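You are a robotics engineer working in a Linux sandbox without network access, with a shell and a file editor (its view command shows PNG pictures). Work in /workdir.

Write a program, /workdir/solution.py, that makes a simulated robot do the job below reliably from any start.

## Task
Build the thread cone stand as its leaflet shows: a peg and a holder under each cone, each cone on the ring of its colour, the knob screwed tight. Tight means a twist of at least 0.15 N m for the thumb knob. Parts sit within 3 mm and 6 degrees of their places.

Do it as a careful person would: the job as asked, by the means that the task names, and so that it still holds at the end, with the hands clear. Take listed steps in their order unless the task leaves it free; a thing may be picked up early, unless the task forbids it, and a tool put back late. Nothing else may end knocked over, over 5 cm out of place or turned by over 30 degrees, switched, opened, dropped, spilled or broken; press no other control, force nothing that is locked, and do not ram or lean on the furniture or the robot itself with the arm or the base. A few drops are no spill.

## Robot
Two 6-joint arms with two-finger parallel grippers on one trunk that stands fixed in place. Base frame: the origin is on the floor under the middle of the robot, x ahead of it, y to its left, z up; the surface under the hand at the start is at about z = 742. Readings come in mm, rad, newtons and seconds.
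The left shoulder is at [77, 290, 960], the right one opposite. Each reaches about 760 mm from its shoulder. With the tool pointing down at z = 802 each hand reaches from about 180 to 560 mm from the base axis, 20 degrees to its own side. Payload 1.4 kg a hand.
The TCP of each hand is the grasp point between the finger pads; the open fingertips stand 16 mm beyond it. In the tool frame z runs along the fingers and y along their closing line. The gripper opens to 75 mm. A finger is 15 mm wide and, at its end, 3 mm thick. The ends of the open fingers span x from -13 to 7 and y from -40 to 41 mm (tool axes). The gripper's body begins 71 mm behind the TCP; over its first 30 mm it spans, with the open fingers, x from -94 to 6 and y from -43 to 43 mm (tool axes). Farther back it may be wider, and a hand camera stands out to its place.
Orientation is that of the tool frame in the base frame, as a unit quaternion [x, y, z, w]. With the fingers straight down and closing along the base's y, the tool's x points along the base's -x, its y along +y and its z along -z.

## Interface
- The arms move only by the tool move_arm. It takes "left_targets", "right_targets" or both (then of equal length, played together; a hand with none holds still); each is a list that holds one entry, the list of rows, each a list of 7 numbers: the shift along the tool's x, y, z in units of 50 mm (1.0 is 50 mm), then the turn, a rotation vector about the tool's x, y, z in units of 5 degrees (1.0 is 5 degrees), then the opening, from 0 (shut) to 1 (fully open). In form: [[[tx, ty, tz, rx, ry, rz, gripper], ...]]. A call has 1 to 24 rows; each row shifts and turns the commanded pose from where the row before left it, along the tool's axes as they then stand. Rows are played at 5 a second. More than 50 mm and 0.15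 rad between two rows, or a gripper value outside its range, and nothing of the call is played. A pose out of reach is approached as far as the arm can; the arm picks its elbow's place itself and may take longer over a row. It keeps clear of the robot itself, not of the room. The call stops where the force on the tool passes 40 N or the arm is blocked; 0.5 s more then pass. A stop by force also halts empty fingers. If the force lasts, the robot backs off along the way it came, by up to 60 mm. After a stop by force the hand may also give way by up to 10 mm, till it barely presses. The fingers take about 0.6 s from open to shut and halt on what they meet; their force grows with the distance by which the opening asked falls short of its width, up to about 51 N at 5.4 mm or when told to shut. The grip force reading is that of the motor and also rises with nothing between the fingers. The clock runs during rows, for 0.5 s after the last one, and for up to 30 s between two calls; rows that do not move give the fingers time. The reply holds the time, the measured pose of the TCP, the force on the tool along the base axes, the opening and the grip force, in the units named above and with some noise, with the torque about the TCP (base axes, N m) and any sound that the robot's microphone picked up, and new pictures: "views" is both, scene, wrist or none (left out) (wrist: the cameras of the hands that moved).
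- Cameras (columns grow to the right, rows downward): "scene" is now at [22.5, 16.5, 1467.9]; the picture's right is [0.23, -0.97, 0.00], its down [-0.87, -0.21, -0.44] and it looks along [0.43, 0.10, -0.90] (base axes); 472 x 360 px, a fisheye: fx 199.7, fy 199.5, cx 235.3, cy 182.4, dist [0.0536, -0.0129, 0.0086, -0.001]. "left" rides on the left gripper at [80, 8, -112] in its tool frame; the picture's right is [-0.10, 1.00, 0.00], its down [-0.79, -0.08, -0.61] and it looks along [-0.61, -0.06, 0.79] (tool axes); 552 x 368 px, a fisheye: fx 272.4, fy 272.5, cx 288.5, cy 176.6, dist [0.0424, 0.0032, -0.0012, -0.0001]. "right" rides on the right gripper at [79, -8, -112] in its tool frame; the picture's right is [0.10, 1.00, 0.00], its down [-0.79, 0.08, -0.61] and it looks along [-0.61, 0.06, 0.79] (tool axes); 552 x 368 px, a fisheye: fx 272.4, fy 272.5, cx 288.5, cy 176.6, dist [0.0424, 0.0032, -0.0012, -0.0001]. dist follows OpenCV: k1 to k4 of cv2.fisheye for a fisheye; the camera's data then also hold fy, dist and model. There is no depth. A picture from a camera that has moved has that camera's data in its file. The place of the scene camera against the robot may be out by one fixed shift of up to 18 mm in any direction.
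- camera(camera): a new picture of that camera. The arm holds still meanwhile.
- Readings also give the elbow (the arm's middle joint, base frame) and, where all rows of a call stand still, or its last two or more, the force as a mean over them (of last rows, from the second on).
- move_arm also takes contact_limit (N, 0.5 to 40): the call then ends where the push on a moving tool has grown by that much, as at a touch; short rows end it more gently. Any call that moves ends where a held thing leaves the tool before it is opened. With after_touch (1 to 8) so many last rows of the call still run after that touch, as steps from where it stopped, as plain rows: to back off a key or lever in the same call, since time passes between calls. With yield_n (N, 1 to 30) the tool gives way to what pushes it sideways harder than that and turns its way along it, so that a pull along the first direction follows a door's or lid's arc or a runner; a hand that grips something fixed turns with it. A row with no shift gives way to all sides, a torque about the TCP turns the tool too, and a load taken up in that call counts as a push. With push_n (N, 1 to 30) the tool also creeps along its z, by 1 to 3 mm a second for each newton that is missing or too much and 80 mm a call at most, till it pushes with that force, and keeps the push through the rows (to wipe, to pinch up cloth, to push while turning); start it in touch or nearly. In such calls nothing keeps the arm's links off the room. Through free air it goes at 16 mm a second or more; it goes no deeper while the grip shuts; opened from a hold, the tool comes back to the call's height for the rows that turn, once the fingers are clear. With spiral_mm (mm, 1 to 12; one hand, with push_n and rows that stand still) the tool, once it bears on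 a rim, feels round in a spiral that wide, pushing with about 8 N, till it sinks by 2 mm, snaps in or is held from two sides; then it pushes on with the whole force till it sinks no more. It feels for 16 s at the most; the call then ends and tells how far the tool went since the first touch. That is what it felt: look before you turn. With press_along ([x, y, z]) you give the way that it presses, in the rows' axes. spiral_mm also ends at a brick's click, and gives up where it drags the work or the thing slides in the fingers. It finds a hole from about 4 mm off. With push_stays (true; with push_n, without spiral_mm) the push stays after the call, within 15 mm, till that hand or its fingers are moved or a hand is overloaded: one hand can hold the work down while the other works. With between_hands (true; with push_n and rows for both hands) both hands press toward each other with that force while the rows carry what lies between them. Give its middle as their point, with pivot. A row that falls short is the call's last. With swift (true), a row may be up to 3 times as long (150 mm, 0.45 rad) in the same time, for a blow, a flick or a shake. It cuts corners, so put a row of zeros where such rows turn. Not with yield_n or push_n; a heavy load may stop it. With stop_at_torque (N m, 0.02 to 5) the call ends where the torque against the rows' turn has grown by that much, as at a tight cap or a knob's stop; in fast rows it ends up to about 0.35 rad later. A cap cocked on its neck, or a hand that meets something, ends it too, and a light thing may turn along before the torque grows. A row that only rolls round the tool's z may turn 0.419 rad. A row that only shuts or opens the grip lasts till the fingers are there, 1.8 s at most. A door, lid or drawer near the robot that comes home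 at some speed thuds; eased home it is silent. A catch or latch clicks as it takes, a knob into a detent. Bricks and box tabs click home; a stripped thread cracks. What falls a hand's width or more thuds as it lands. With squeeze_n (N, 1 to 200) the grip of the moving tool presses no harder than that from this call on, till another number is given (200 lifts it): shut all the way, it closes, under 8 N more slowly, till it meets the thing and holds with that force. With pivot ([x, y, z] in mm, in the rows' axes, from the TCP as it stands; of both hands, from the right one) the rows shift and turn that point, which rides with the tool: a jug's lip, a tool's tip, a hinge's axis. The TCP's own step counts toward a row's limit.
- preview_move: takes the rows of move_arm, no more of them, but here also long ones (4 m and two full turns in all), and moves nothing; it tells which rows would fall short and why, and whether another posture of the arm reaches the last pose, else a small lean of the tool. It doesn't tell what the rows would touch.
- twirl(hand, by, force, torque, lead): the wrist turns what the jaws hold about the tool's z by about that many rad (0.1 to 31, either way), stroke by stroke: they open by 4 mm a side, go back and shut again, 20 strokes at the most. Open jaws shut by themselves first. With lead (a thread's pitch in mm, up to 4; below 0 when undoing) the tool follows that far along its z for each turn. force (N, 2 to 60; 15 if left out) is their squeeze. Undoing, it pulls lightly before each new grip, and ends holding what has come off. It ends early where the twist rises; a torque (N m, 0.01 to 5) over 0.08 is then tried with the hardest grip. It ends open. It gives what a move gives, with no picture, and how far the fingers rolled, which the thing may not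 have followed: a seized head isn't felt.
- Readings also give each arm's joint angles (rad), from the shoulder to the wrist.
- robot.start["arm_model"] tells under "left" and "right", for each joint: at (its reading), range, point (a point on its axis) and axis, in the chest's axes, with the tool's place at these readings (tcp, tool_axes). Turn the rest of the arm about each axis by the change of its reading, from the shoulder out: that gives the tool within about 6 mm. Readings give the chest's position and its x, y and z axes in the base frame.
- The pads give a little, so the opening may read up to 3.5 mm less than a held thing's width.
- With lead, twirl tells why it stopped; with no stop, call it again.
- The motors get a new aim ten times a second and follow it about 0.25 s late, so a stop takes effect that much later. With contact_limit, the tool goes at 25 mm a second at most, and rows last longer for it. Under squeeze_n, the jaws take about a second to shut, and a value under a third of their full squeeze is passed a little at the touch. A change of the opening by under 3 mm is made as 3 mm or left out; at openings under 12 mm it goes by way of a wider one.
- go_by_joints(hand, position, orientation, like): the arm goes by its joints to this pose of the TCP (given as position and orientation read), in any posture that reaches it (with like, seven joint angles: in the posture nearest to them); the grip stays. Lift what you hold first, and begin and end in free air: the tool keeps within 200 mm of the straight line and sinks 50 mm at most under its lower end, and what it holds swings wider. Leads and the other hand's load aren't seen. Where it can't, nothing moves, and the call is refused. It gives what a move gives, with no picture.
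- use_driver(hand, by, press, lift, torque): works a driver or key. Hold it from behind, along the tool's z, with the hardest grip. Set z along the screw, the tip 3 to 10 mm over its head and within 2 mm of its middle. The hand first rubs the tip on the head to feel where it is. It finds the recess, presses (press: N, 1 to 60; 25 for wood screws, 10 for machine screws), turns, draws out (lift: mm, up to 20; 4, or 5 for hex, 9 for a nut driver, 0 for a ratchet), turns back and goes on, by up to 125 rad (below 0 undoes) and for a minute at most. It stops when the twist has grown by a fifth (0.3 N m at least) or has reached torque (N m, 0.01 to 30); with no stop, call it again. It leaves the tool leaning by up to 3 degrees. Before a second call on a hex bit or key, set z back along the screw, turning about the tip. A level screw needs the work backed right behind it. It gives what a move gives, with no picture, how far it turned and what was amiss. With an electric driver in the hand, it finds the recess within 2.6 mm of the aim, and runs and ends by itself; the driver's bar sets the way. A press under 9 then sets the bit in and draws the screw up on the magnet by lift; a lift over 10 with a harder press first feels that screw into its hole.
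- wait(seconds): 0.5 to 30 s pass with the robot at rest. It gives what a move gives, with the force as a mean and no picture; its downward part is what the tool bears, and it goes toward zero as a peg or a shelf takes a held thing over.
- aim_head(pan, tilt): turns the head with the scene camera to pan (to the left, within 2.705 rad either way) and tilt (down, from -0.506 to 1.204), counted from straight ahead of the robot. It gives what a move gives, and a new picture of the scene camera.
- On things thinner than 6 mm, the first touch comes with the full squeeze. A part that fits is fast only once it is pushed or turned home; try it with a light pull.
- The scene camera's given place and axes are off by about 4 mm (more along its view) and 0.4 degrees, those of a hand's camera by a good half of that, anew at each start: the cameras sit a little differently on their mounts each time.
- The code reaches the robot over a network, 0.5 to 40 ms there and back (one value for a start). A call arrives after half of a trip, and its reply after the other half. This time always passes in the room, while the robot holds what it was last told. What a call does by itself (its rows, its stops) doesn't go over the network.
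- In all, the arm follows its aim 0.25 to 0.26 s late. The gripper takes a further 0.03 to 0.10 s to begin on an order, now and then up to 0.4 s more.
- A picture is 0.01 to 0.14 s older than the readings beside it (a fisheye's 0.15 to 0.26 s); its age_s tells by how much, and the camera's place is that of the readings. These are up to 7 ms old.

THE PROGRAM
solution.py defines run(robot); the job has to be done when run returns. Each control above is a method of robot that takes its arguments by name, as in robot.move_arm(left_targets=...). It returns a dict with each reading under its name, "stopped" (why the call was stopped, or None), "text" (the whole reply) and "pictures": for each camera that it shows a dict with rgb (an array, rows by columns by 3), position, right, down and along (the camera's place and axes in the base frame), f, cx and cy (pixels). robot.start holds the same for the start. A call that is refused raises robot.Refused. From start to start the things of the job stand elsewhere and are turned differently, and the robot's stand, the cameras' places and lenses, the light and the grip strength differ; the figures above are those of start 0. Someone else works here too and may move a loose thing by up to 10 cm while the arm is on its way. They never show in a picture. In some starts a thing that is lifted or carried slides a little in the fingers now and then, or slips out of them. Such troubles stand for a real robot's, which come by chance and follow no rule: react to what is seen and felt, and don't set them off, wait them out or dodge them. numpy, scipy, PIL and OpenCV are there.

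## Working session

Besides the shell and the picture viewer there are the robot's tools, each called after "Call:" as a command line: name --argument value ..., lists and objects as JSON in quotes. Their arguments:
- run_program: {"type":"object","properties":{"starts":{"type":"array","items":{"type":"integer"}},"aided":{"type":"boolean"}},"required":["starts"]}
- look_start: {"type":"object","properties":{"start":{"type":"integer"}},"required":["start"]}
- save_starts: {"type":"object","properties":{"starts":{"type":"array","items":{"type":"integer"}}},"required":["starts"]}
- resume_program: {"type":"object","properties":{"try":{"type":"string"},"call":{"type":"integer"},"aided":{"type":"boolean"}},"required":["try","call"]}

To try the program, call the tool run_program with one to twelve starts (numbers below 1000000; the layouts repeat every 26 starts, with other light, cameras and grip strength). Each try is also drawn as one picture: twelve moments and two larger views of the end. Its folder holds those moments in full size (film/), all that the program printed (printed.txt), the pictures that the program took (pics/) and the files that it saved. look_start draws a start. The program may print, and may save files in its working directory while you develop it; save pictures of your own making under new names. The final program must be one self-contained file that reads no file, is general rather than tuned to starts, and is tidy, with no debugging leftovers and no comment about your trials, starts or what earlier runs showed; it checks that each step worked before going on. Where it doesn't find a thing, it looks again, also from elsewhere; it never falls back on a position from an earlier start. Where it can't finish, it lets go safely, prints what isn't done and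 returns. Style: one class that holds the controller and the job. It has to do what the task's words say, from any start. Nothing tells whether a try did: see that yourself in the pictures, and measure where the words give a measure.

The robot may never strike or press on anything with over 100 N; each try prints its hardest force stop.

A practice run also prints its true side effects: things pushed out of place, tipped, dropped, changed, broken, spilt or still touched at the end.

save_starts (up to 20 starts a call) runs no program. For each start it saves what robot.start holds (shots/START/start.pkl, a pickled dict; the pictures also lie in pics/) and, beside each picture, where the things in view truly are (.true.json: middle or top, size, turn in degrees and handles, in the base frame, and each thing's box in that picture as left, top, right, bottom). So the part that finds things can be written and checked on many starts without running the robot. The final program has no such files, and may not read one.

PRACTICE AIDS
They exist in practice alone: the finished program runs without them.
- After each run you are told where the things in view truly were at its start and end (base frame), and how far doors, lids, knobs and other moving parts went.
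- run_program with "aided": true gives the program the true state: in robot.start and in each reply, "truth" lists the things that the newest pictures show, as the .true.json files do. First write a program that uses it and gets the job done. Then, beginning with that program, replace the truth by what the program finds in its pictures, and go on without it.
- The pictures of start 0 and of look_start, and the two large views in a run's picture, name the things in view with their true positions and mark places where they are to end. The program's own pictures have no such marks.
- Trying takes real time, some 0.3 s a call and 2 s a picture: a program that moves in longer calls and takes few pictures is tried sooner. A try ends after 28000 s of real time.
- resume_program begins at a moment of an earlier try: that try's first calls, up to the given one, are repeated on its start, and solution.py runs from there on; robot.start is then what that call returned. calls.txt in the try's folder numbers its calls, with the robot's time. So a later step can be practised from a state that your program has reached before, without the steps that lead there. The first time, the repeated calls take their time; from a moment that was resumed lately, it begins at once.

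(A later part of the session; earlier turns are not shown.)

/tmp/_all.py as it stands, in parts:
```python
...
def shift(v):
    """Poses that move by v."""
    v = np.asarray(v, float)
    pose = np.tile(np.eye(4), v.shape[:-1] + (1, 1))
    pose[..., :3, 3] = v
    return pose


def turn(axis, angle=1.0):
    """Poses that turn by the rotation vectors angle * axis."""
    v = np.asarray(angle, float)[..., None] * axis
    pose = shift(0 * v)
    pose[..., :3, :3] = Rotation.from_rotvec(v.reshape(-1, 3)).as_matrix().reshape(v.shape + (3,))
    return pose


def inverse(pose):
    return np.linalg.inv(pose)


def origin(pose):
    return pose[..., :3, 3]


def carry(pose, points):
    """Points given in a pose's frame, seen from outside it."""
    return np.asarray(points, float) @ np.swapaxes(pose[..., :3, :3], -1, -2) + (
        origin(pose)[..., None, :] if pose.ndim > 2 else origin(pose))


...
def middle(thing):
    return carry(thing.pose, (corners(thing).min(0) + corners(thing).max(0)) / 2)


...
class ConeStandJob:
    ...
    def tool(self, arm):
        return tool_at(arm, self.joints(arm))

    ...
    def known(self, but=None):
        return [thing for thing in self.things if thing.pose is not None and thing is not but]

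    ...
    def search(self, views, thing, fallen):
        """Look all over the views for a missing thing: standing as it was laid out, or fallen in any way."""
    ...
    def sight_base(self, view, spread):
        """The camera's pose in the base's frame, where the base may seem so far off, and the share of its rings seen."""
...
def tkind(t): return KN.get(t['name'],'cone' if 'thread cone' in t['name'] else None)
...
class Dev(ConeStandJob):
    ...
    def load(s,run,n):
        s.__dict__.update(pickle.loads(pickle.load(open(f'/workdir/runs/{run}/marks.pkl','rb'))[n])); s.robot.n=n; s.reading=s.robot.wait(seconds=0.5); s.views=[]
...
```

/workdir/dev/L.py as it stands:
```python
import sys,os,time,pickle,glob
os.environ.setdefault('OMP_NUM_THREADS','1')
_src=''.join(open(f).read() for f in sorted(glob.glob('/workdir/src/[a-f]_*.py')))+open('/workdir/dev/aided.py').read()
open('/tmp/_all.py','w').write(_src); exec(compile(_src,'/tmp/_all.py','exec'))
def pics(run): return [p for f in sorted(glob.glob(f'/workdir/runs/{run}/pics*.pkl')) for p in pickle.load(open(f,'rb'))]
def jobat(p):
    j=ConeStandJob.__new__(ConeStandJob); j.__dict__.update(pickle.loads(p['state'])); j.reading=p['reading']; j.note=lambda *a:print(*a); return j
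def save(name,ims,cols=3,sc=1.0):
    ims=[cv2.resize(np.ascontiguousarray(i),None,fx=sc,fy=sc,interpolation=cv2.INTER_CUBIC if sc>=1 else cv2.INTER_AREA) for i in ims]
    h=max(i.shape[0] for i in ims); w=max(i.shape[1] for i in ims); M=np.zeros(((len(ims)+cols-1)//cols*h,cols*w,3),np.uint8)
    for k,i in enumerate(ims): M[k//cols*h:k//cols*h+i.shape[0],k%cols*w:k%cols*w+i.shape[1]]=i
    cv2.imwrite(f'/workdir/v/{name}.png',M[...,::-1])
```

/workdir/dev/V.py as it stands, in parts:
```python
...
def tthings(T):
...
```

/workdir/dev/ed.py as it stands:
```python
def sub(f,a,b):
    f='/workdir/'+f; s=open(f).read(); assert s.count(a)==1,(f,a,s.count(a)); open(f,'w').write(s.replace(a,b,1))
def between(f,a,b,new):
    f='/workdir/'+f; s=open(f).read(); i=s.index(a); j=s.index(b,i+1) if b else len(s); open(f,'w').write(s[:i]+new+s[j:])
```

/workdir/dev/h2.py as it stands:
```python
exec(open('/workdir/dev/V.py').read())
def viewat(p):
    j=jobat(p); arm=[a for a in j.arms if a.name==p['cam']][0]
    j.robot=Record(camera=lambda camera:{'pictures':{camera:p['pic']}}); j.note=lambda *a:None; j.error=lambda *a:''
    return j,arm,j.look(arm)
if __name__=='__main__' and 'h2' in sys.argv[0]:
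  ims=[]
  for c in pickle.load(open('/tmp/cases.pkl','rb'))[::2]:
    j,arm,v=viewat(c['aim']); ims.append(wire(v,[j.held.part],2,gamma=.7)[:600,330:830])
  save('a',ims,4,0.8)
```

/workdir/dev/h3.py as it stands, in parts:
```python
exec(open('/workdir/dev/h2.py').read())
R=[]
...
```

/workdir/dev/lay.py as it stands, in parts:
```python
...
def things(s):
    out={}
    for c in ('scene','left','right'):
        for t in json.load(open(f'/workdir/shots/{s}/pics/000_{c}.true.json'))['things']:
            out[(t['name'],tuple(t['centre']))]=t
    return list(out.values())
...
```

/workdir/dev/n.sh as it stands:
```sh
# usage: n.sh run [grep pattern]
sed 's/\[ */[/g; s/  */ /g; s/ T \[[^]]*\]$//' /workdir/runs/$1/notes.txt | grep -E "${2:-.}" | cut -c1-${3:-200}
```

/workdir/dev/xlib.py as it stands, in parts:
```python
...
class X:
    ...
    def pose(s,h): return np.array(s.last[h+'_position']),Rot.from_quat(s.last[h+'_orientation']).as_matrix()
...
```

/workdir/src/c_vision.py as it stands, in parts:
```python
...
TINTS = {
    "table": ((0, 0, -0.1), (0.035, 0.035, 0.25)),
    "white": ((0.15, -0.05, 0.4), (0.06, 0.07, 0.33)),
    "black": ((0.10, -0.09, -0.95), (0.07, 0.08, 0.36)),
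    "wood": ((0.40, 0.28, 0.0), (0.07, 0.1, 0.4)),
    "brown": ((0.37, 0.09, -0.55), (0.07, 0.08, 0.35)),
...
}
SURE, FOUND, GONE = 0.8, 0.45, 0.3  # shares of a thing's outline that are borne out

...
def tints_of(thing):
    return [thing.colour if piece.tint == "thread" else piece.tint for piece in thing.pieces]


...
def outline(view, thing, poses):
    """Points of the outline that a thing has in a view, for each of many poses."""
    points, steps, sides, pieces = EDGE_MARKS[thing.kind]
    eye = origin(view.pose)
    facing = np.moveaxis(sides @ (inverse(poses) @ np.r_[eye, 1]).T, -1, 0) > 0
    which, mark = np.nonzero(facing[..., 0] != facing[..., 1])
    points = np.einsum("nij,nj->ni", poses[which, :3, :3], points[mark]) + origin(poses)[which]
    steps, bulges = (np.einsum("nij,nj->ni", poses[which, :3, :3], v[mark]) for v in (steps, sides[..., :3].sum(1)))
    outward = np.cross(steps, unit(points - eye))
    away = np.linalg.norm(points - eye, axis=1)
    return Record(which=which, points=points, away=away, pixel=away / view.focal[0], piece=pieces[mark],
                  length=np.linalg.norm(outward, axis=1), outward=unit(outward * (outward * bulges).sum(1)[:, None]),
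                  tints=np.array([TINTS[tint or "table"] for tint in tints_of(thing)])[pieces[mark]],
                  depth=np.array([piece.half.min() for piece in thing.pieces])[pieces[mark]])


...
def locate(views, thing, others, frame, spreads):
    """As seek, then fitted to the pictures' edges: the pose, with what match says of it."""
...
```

```bash
cd /workdir; cat > /tmp/e.py <<'E'
import sys; sys.path.insert(0,'/workdir/dev')
from ed import *
f='src/c_vision.py'
sub(f,'''    away = np.linalg.norm(points - eye, axis=1)
''','''    away = np.linalg.norm(points - eye, axis=1)
    tints = np.array([TINTS[tint or "table"] for tint in tints_of(thing)])[pieces[mark]]
    for hand in view.hands:
        shade = np.exp(-(np.linalg.norm(points - carry(hand.pose, HAND_SHADE), axis=1) / 45) ** 4)
        tints[:, 1] *= 1 + shade[:, None] * [1.5, 1.5, 3]
''')
sub(f,'''                  tints=np.array([TINTS[tint or "table"] for tint in tints_of(thing)])[pieces[mark]],
                  depth=''','''                  tints=tints, depth=''')
sub(f,'''SURE, FOUND''','''HAND_SHADE = (-15, 0, -20)  # round this point in the tool's frame, things look much darker
SURE, FOUND''')
E
python /tmp/e.py; python dev/h3.py "[[3,0.6,3,0.2,0.3,0.3]]" | tail -17
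cat > dev/h4.py <<'E'
exec(open('/workdir/dev/h2.py').read())
R=[]
for c in pickle.load(open('/tmp/cases.pkl','rb')):
    j,arm,v=viewat(c['aim']); part=j.held.part; k=[i for i,t in enumerate(j.things) if t is part][0]
    cam,share=j.sight_base(v,4); seen=v.pose@inverse(cam)
    T=tthings(c['aim']['truth']); tb=[t for t in T if t.kind=='base'][0]
    tp=max([t for t in T if t.kind=='peg'],key=lambda t:t.t['centre'][2])
    tt=carry(inverse(j.tool(arm))@seen@inverse(tb.pose),tp.t['centre'])
    H0=jobat(c['lift']).held.pose; e0=carry(H0,47.5*Z)-tt; pads=turn(Y, np.arctan2(H0[0, 2], H0[2, 2]))[:3,:3]
    j,arm,v=viewat(c['insp']); part=j.things[k]; Rt=j.tool(arm)[:3,:3]
    import re
    l=[x for x in open(f"/workdir/runs/026_start{c['s']}/notes.txt") if x.split()[0]==str(c['insp']['n']) and 'inspect' in x][0]
    d0=np.array([float(x) for x in re.search(r'\[(.*?)\]',l)[1].split()])
    r=[pads.T@e0,pads.T@(e0-Rt.T@d0)]
    for sp in eval(sys.argv[1]):
        f=locate([v],part,j.known(part),shift(middle(part)),sp); r.append(pads.T@(e0+Rt.T@(origin(f.pose-part.pose)-d0)))
    print(c['s'],c['tilt'][:3],f'{share:.2f}',*[x[::2] for x in r]); R.append(r)
print(np.sqrt((np.array(R)**2).mean(0)).round(2).tolist(), np.array(R).mean(0).round(2).tolist())
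E
python dev/h4.py "[[4,4,1.5,0,0,2],[3,3,2,0,0,2],[5,5,4,0,0,2]]"
```

```text
31 40. 0.54 prior [ 5.2 -0.2 -3.1] [ 1.   0.4 -0.1] 0.92 [ 1.4  0.4 -0.2] 0.89
31 50. 0.16 prior [ 4.5  0.2 -3.3] [ 5.3 -0.3 -4. ] 0.89 [ 1.3 -0.1 -0.6] 0.93
31 -10 0.85 prior [ 1.1 -0.1 -3.5] [ 1.2 -0.2 -3.3] 0.92 [ 1.3 -0.4 -3.7] 0.74
31 30. 0.67 prior [ 0.4 -0.2 -2. ] [ 2.2 -0.2 -1. ] 0.92 [ 1.7 -0.2 -0.3] 0.79
32 30. 0.53 prior [-1.  -0.2  0.2] [-0.5  0.4 -2. ] 0.85 [ 2.   0.4 -1. ] 0.90
32 50. 0.15 prior [-2.2 -0.4 -0.3] [ 1.6  0.1 -0.6] 0.90 [ 1.6  0.3 -0.6] 0.92
32 10. 0.71 prior [-2.2 -0.8 -0.1] [-4.2  0.2  0.5] 0.82 [-1.9 -0.1 -0.8] 0.82
32 20. 0.79 prior [-1.6 -0.7  0.3] [ 1.9 -0.1 -0.9] 0.86 [ 1.8 -0.1 -0.7] 0.84
34 30. 0.74 prior [-1.  -0.3 -1.9] [ 0.5 -0.6  0.3] 0.66 [-9.5 -0.   0.6] 0.68
34 30. 0.18 prior [-0.4  1.3  1.9] [-1.7  1.1  3.7] 0.84 [-1.2  1.1  3.5] 0.53
34 60. 0.52 prior [-1.2  0.  -1.8] [ 1.  -0.6 -1. ] 0.88 [ 1.2 -0.4 -0.6] 0.83
34 20. 0.49 prior [-0.9 -0.4 -3.2] [ 2.2 -0.7 -3. ] 0.87 [-1.5 -0.5 -0.8] 0.81
36 20. 0.80 prior [ 0.8 -0.5 -0.8] [ 1.4 -0.  -1. ] 0.87 [ 1.7 -0.  -1.7] 0.88
36 60. 0.07 prior [ 3.4 -0.8 -1.8] [ 3.8 -0.5 -1.4] 0.89 [ 4.  -0.5 -1.2] 0.92
36 20. 0.59 prior [ 3.2 -0.4 -2.8] [ 3.5 -0.3 -3.2] 0.90 [ 4.2 -0.2 -3.5] 0.89
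36 10. 0.70 prior [-0.7 -1.2 -2. ] [-3.5 -0.3 -4. ] 0.81 [ 1.  -0.8 -2.3] 0.75
[[2.14, 0.54, 1.82], [2.67, 0.51, 2.35], [3.69, 0.5, 1.81]] [[-0.17, -0.16, -1.12], [0.2, 0.03, -1.31], [-0.58, 0.11, -0.36]]
11 0.0 0.83 [-0.9  0.6] [0.8 0.6] [-0.8  0.3] [-0.7  0.1] [-0.4 -0.5]
11 50. 0.11 [-2.6  0. ] [-0.7  0.2] [-1.9 -0.3] [-1.4 -0.5] [-1.4 -0.5]
11 0.0 0.70 [-2.   0.6] [-1.1  0.6] [-2.   0.4] [-1.9  0.2] [-1.7 -0.1]
11 10. 0.74 [-2.4 -0.3] [-1.3 -0.2] [-2.3 -0.5] [-2.1 -0.7] [-1.7 -1.2]
30 30. 0.21 [-0.1 -1.5] [-0.  -1.5] [-0.  -1.6] [-0.  -1.6] [ 0.2 -1.8]
30 -20 0.62 [-1.8 -1.6] [-1.4 -1.6] [-1.7 -1.8] [-1.7 -2. ] [-1.5 -2.9]
30 20. 0.61 [-1.  -0.1] [-0.5 -0.1] [-0.9 -0.2] [-0.8 -0.3] [-0.7 -0.4]
30 10. 0.70 [-0.5 -0.6] [ 0.7 -0.5] [-0.3 -0.8] [-0.  -1.1] [ 0.4 -1.6]
31 40. 0.54 [ 5.2 -3.1] [-2.4 -3.7] [ 2.4 -1.7] [ 0.4 -0.6] [-0.6 -0. ]
31 50. 0.16 [ 4.5 -3.3] [-3.2 -4.1] [ 0.8 -2. ] [-1.1 -1.4] [-1.3 -1.3]
31 -10 0.85 [ 1.1 -3.5] [ 0.1 -3.4] [ 0.7 -3.4] [ 0.9 -3.3] [ 0.8 -2.9]
31 30. 0.67 [ 0.4 -2. ] [-0.7 -2.1] [-0.  -1.7] [-0.4 -1.4] [-0.9 -1. ]
32 30. 0.53 [-1.   0.2] [-1.9  0.1] [-1.2  0.4] [-1.5  0.6] [-2.  1.]
32 50. 0.15 [-2.2 -0.3] [-3.2 -0.3] [-2.3 -0.3] [-2.5 -0.2] [-1.9 -0.4]
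32 10. 0.71 [-2.2 -0.1] [-0.1  0.1] [-2.1 -0.3] [-1.8 -0.5] [-1.8 -0.6]
32 20. 0.79 [-1.6  0.3] [1.1 0.5] [-1.4  0. ] [-0.9 -0.4] [-0.9 -0.4]
34 30. 0.74 [-1.  -1.9] [-3. -2.] [-1.4 -1.6] [-1.9 -1.2] [-2.1 -0.9]
34 30. 0.18 [-0.4  1.9] [-2.5  1.9] [-0.7  2.2] [-1.2  2.5] [-1.1  2.5]
34 60. 0.52 [-1.2 -1.8] [-2.7 -2.2] [-2.4 -1.6] [-2.7 -1.6] [-3.  -1.5]
34 20. 0.49 [-0.9 -3.2] [-0.3 -3.2] [-0.8 -3.3] [-0.7 -3.4] [-0.5 -3.6]
36 20. 0.80 [ 0.8 -0.8] [-0.1 -0.9] [ 0.6 -0.5] [ 0.3 -0.3] [-0.3  0.4]
36 60. 0.07 [ 3.4 -1.8] [ 1.1 -2.2] [ 1.9 -1.5] [ 1.5 -1.4] [ 1.4 -1.4]
36 20. 0.59 [ 3.2 -2.8] [-0.2 -2.7] [ 2.9 -2.5] [ 2.3 -1.9] [ 2.4 -1.9]
36 10. 0.70 [-0.7 -2. ] [-0.1 -1.9] [-0.8 -1.9] [-0.8 -1.9] [-1.1 -1.5]
[[2.14, 0.54, 1.82], [1.62, 1.71, 1.95], [1.56, 0.54, 1.61], [1.44, 0.55, 1.53], [1.44, 0.54, 1.57]] [[-0.17, -0.16, -1.12], [-0.9, -0.5, -1.19], [-0.56, -0.13, -1.0], [-0.77, -0.12, -0.92], [-0.82, -0.11, -0.94]]
```

```bash
cd /workdir; sh dev/n.sh 024_start11 '=====|hover|touch|drag|upright|push|slid|eased|MISSED|VERIFY|onto|stir' 150 | sed -n '38,150p' | sed 's/ rot \[[^]]*\]//' | cut -d' ' -f3- | awk '/=====/{printf "\n"} {printf "%s; ",$0}' | cut -c1-1300
```

```text
262.0 drag [-6.9 2.7 -6.8] F [-2.7, 2.9, -0.3]; 264.0 upright [-1. -1.4 -4.9] F [2.4, -1.8, -1.0]; 265.3 push 4 [0.3 0.4] [-0.2 1.6 12.7] F [-1.8, 1.2, 4.9]; 266.7 push 4 [0.2 0. ] [-0.5 1.1 12.4] F [-1.2, 1.2, 5.8]; 268.0 push 4 [0.3 -0.1] [-0.7 1.5 12.3] F [-2.0, 1.3, 3.7]; 268.0 MISSED; 277.6 hover [-2.5 -0.3 7.2] F [0.1, 0.7, -3.6]; 279.3 touch [2.1 -1.3 -2.1] F [-0.4, -0.4, -2.9]; 281.2 drag [12.1 -0.3 -3. ] F [-3.0, 2.8, -5.3]; 283.2 upright [15.7 -3. 1. ] F [2.6, -3.2, -2.9]; 284.8 push 4 [-3. 3.] [10.3 -12.2 22.4] F [3.6, -4.0, 0.0]; 286.1 push 4 [-3. 3.] [3.7 -5.6 21.6] F [3.0, -3.2, 0.4];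 287.4 push 4 [-3. 3.] [3.7 -5.5 21.6] F [2.9, -2.5, 0.4]; 287.4 MISSED; 295.7 hover [-4.1 -1.3 5. ] F [-1.0, 0.6, -0.1]; 297.5 touch [-4.8 -0.5 -0.6] F [0.8, -0.6, 4.1]; 299.4 drag [13. -1.1 -2. ] F [-1.3, -0.1, 1.3]; 301.4 upright [13.3 -2.3 0.9] F [2.0, -3.0, 4.4]; 302.7 push 4 [-2.4 3. ] [6.1 -7.1 20.8] F [2.4, -2.3, 6.2]; 304.1 push 4 [-3. 3.] [4.3 -6.3 20.8] F [1.1, -1.5, 6.8]; 305.4 push 4 [-3. 3.] [4.1 -6.2 20.8] F [2.1, -1.7, 7.1]; 305.4 MISSED; 314.4 hover [-4. -0.6 6.3] F [0.9, -0.1, 0.5]; 316.1 touch [-5.5 -0.2 -1.5] F [0.2, 0.0, 4.5]; 318.1 drag [12.2 1.1 -3.4] F [-1.2, -0.4, 2.2]; 320.1 upright [12.5 -1.9 -0.4] F [2.7, -2.1, 3.7]; 321.4 push 4 [-3. 1.8] [9.4 -8.4 19.3] F [
```

```bash
cd /workdir; cat > dev/mv.py <<'E'
exec(open('/workdir/dev/L.py').read())
for run in sys.argv[1:]:
    run=os.path.basename(run); seen={}; o=[]
    for p in pics(run):
        for t in p['truth']:
            c=np.array(t['centre']); l=seen.setdefault(t['name'],[]); k=tkind(t)
            if k is None or t['foot_top_z'][0]>[u for q in [p] for u in q['truth'] if tkind(u)=='base' ][0]['foot_top_z'][0]+7 if any(tkind(u)=='base' for u in p['truth']) else True: continue
            m=[e for e in l if np.linalg.norm(e[0]-c)<12]
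            if m: m[0][2]=p['n']
            else: l.append([c,p['n'],p['n'],t['tilt']])
    for n,l in seen.items():
        if len(l)>(4 if n in('spool peg','cone holder') else 1): print(run,n,[(e[0][:2].astype(int).tolist(),*e[1:]) for e in l])
E
python dev/mv.py runs/024* runs/025* runs/026*; grep -n "=====\|TROUBLE" runs/024_*/notes.txt | cut -c1-120 | grep -B2 -A1 TROUBLE
```

```text
024_start11 cone stand base [([361, 4], 3, 123, 0), ([349, 16], 134, 134, 1), ([337, 23], 144, 181, 3)]
024_start11 spool peg [([479, 349], 3, 68, 0), ([477, 299], 3, 121, 0), ([475, 249], 3, 121, 0), ([473, 199], 3, 114, 0), ([413, 136], 157, 181, 69)]
024_start11 cone holder [([199, -25], 3, 55, 0), ([378, 456], 3, 181, 0), ([508, -90], 3, 181, 0), ([253, 391], 3, 181, 0), ([343, 184], 68, 181, 0)]
024_start30 cone stand base [([431, -35], 3, 75, 0), ([421, -22], 99, 153, 0), ([406, -7], 175, 417, 0)]
024_start30 spool peg [([406, 361], 3, 146, 0), ([412, 312], 3, 57, 0), ([418, 262], 3, 177, 0), ([424, 212], 3, 101, 0), ([349, 37], 395, 395, 3)]
024_start30 cone holder [([273, 8], 3, 275, 0), ([306, 270], 3, 301, 0), ([561, 437], 3, 356, 0), ([350, 144], 3, 241, 0), ([288, 356], 305, 328, 0)]
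024_start31 cone stand base [([429, -140], 3, 75, 0), ([418, -124], 88, 88, 0), ([409, -114], 101, 101, 0), ([400, -106], 113, 183, 0), ([391, -98], 170, 736, 0)]
024_start31 spool peg [([592, 228], 3, 56, 0), ([580, 179], 3, 240, 0), ([569, 130], 3, 271, 0), ([557, 81], 3, 147, 0), ([471, 41], 238, 736, 107), ([87, -159], 238, 470, 90)]
024_start31 red thread cone [([530, -328], 3, 487, 0), ([420, -38], 523, 736, 96)]
024_start31 green thread cone [([392, -543], 3, 525, 0), ([339, -150], 545, 736, 103)]
026_start31 spool peg [([592, 228], 3, 56, 0), ([580, 179], 3, 380, 0), ([569, 130], 3, 427, 0), ([557, 81], 3, 172, 0), ([491, -5], 168, 469, 90)]
026_start34 cone stand base [([389, -79], 3, 209, 0), ([394, -61], 212, 278, 0)]
runs/024_start11/notes.txt:43:  66  147.0 ===== peg left 0.00 43.82 [489.9 341.2 748. ] blue
runs/024_start11/notes.txt:79: 112  216.7 ===== peg left 50.00 34.01 [482.9 191.1 748. ] green
runs/024_start11/notes.txt:144: 191  344.2 TROUBLE the peg did not go in
runs/024_start30/notes.txt:39:  54  107.5 ===== peg left 30.00 41.03 [425.2 309.6 748. ] green
--
runs/024_start30/notes.txt:210: 271  466.3 ===== holder left 20.00 21.71 [288.3   5.8 742. ] blue
runs/024_start30/notes.txt:234: 301  521.7 ===== holder right 40.00 40.71 [319. 267. 742.] yellow
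runs/024_start30/notes.txt:236: 305  535.1 TROUBLE the holder is no longer where it was
runs/024_start30/notes.txt:240: 326  575.9 ===== holder left 40.00 33.27 [300.7 353.6 742. ] yellow
runs/024_start30/notes.txt:264: 353  619.6 ===== holder left 40.00 40.35 [573.4 437.9 742. ] red
runs/024_start30/notes.txt:335: 426  741.8 TROUBLE the holder did not go in
runs/024_start31/notes.txt:39:  53  101.2 ===== peg left 40.00 39.41 [599.8 247.1 748. ] red
```

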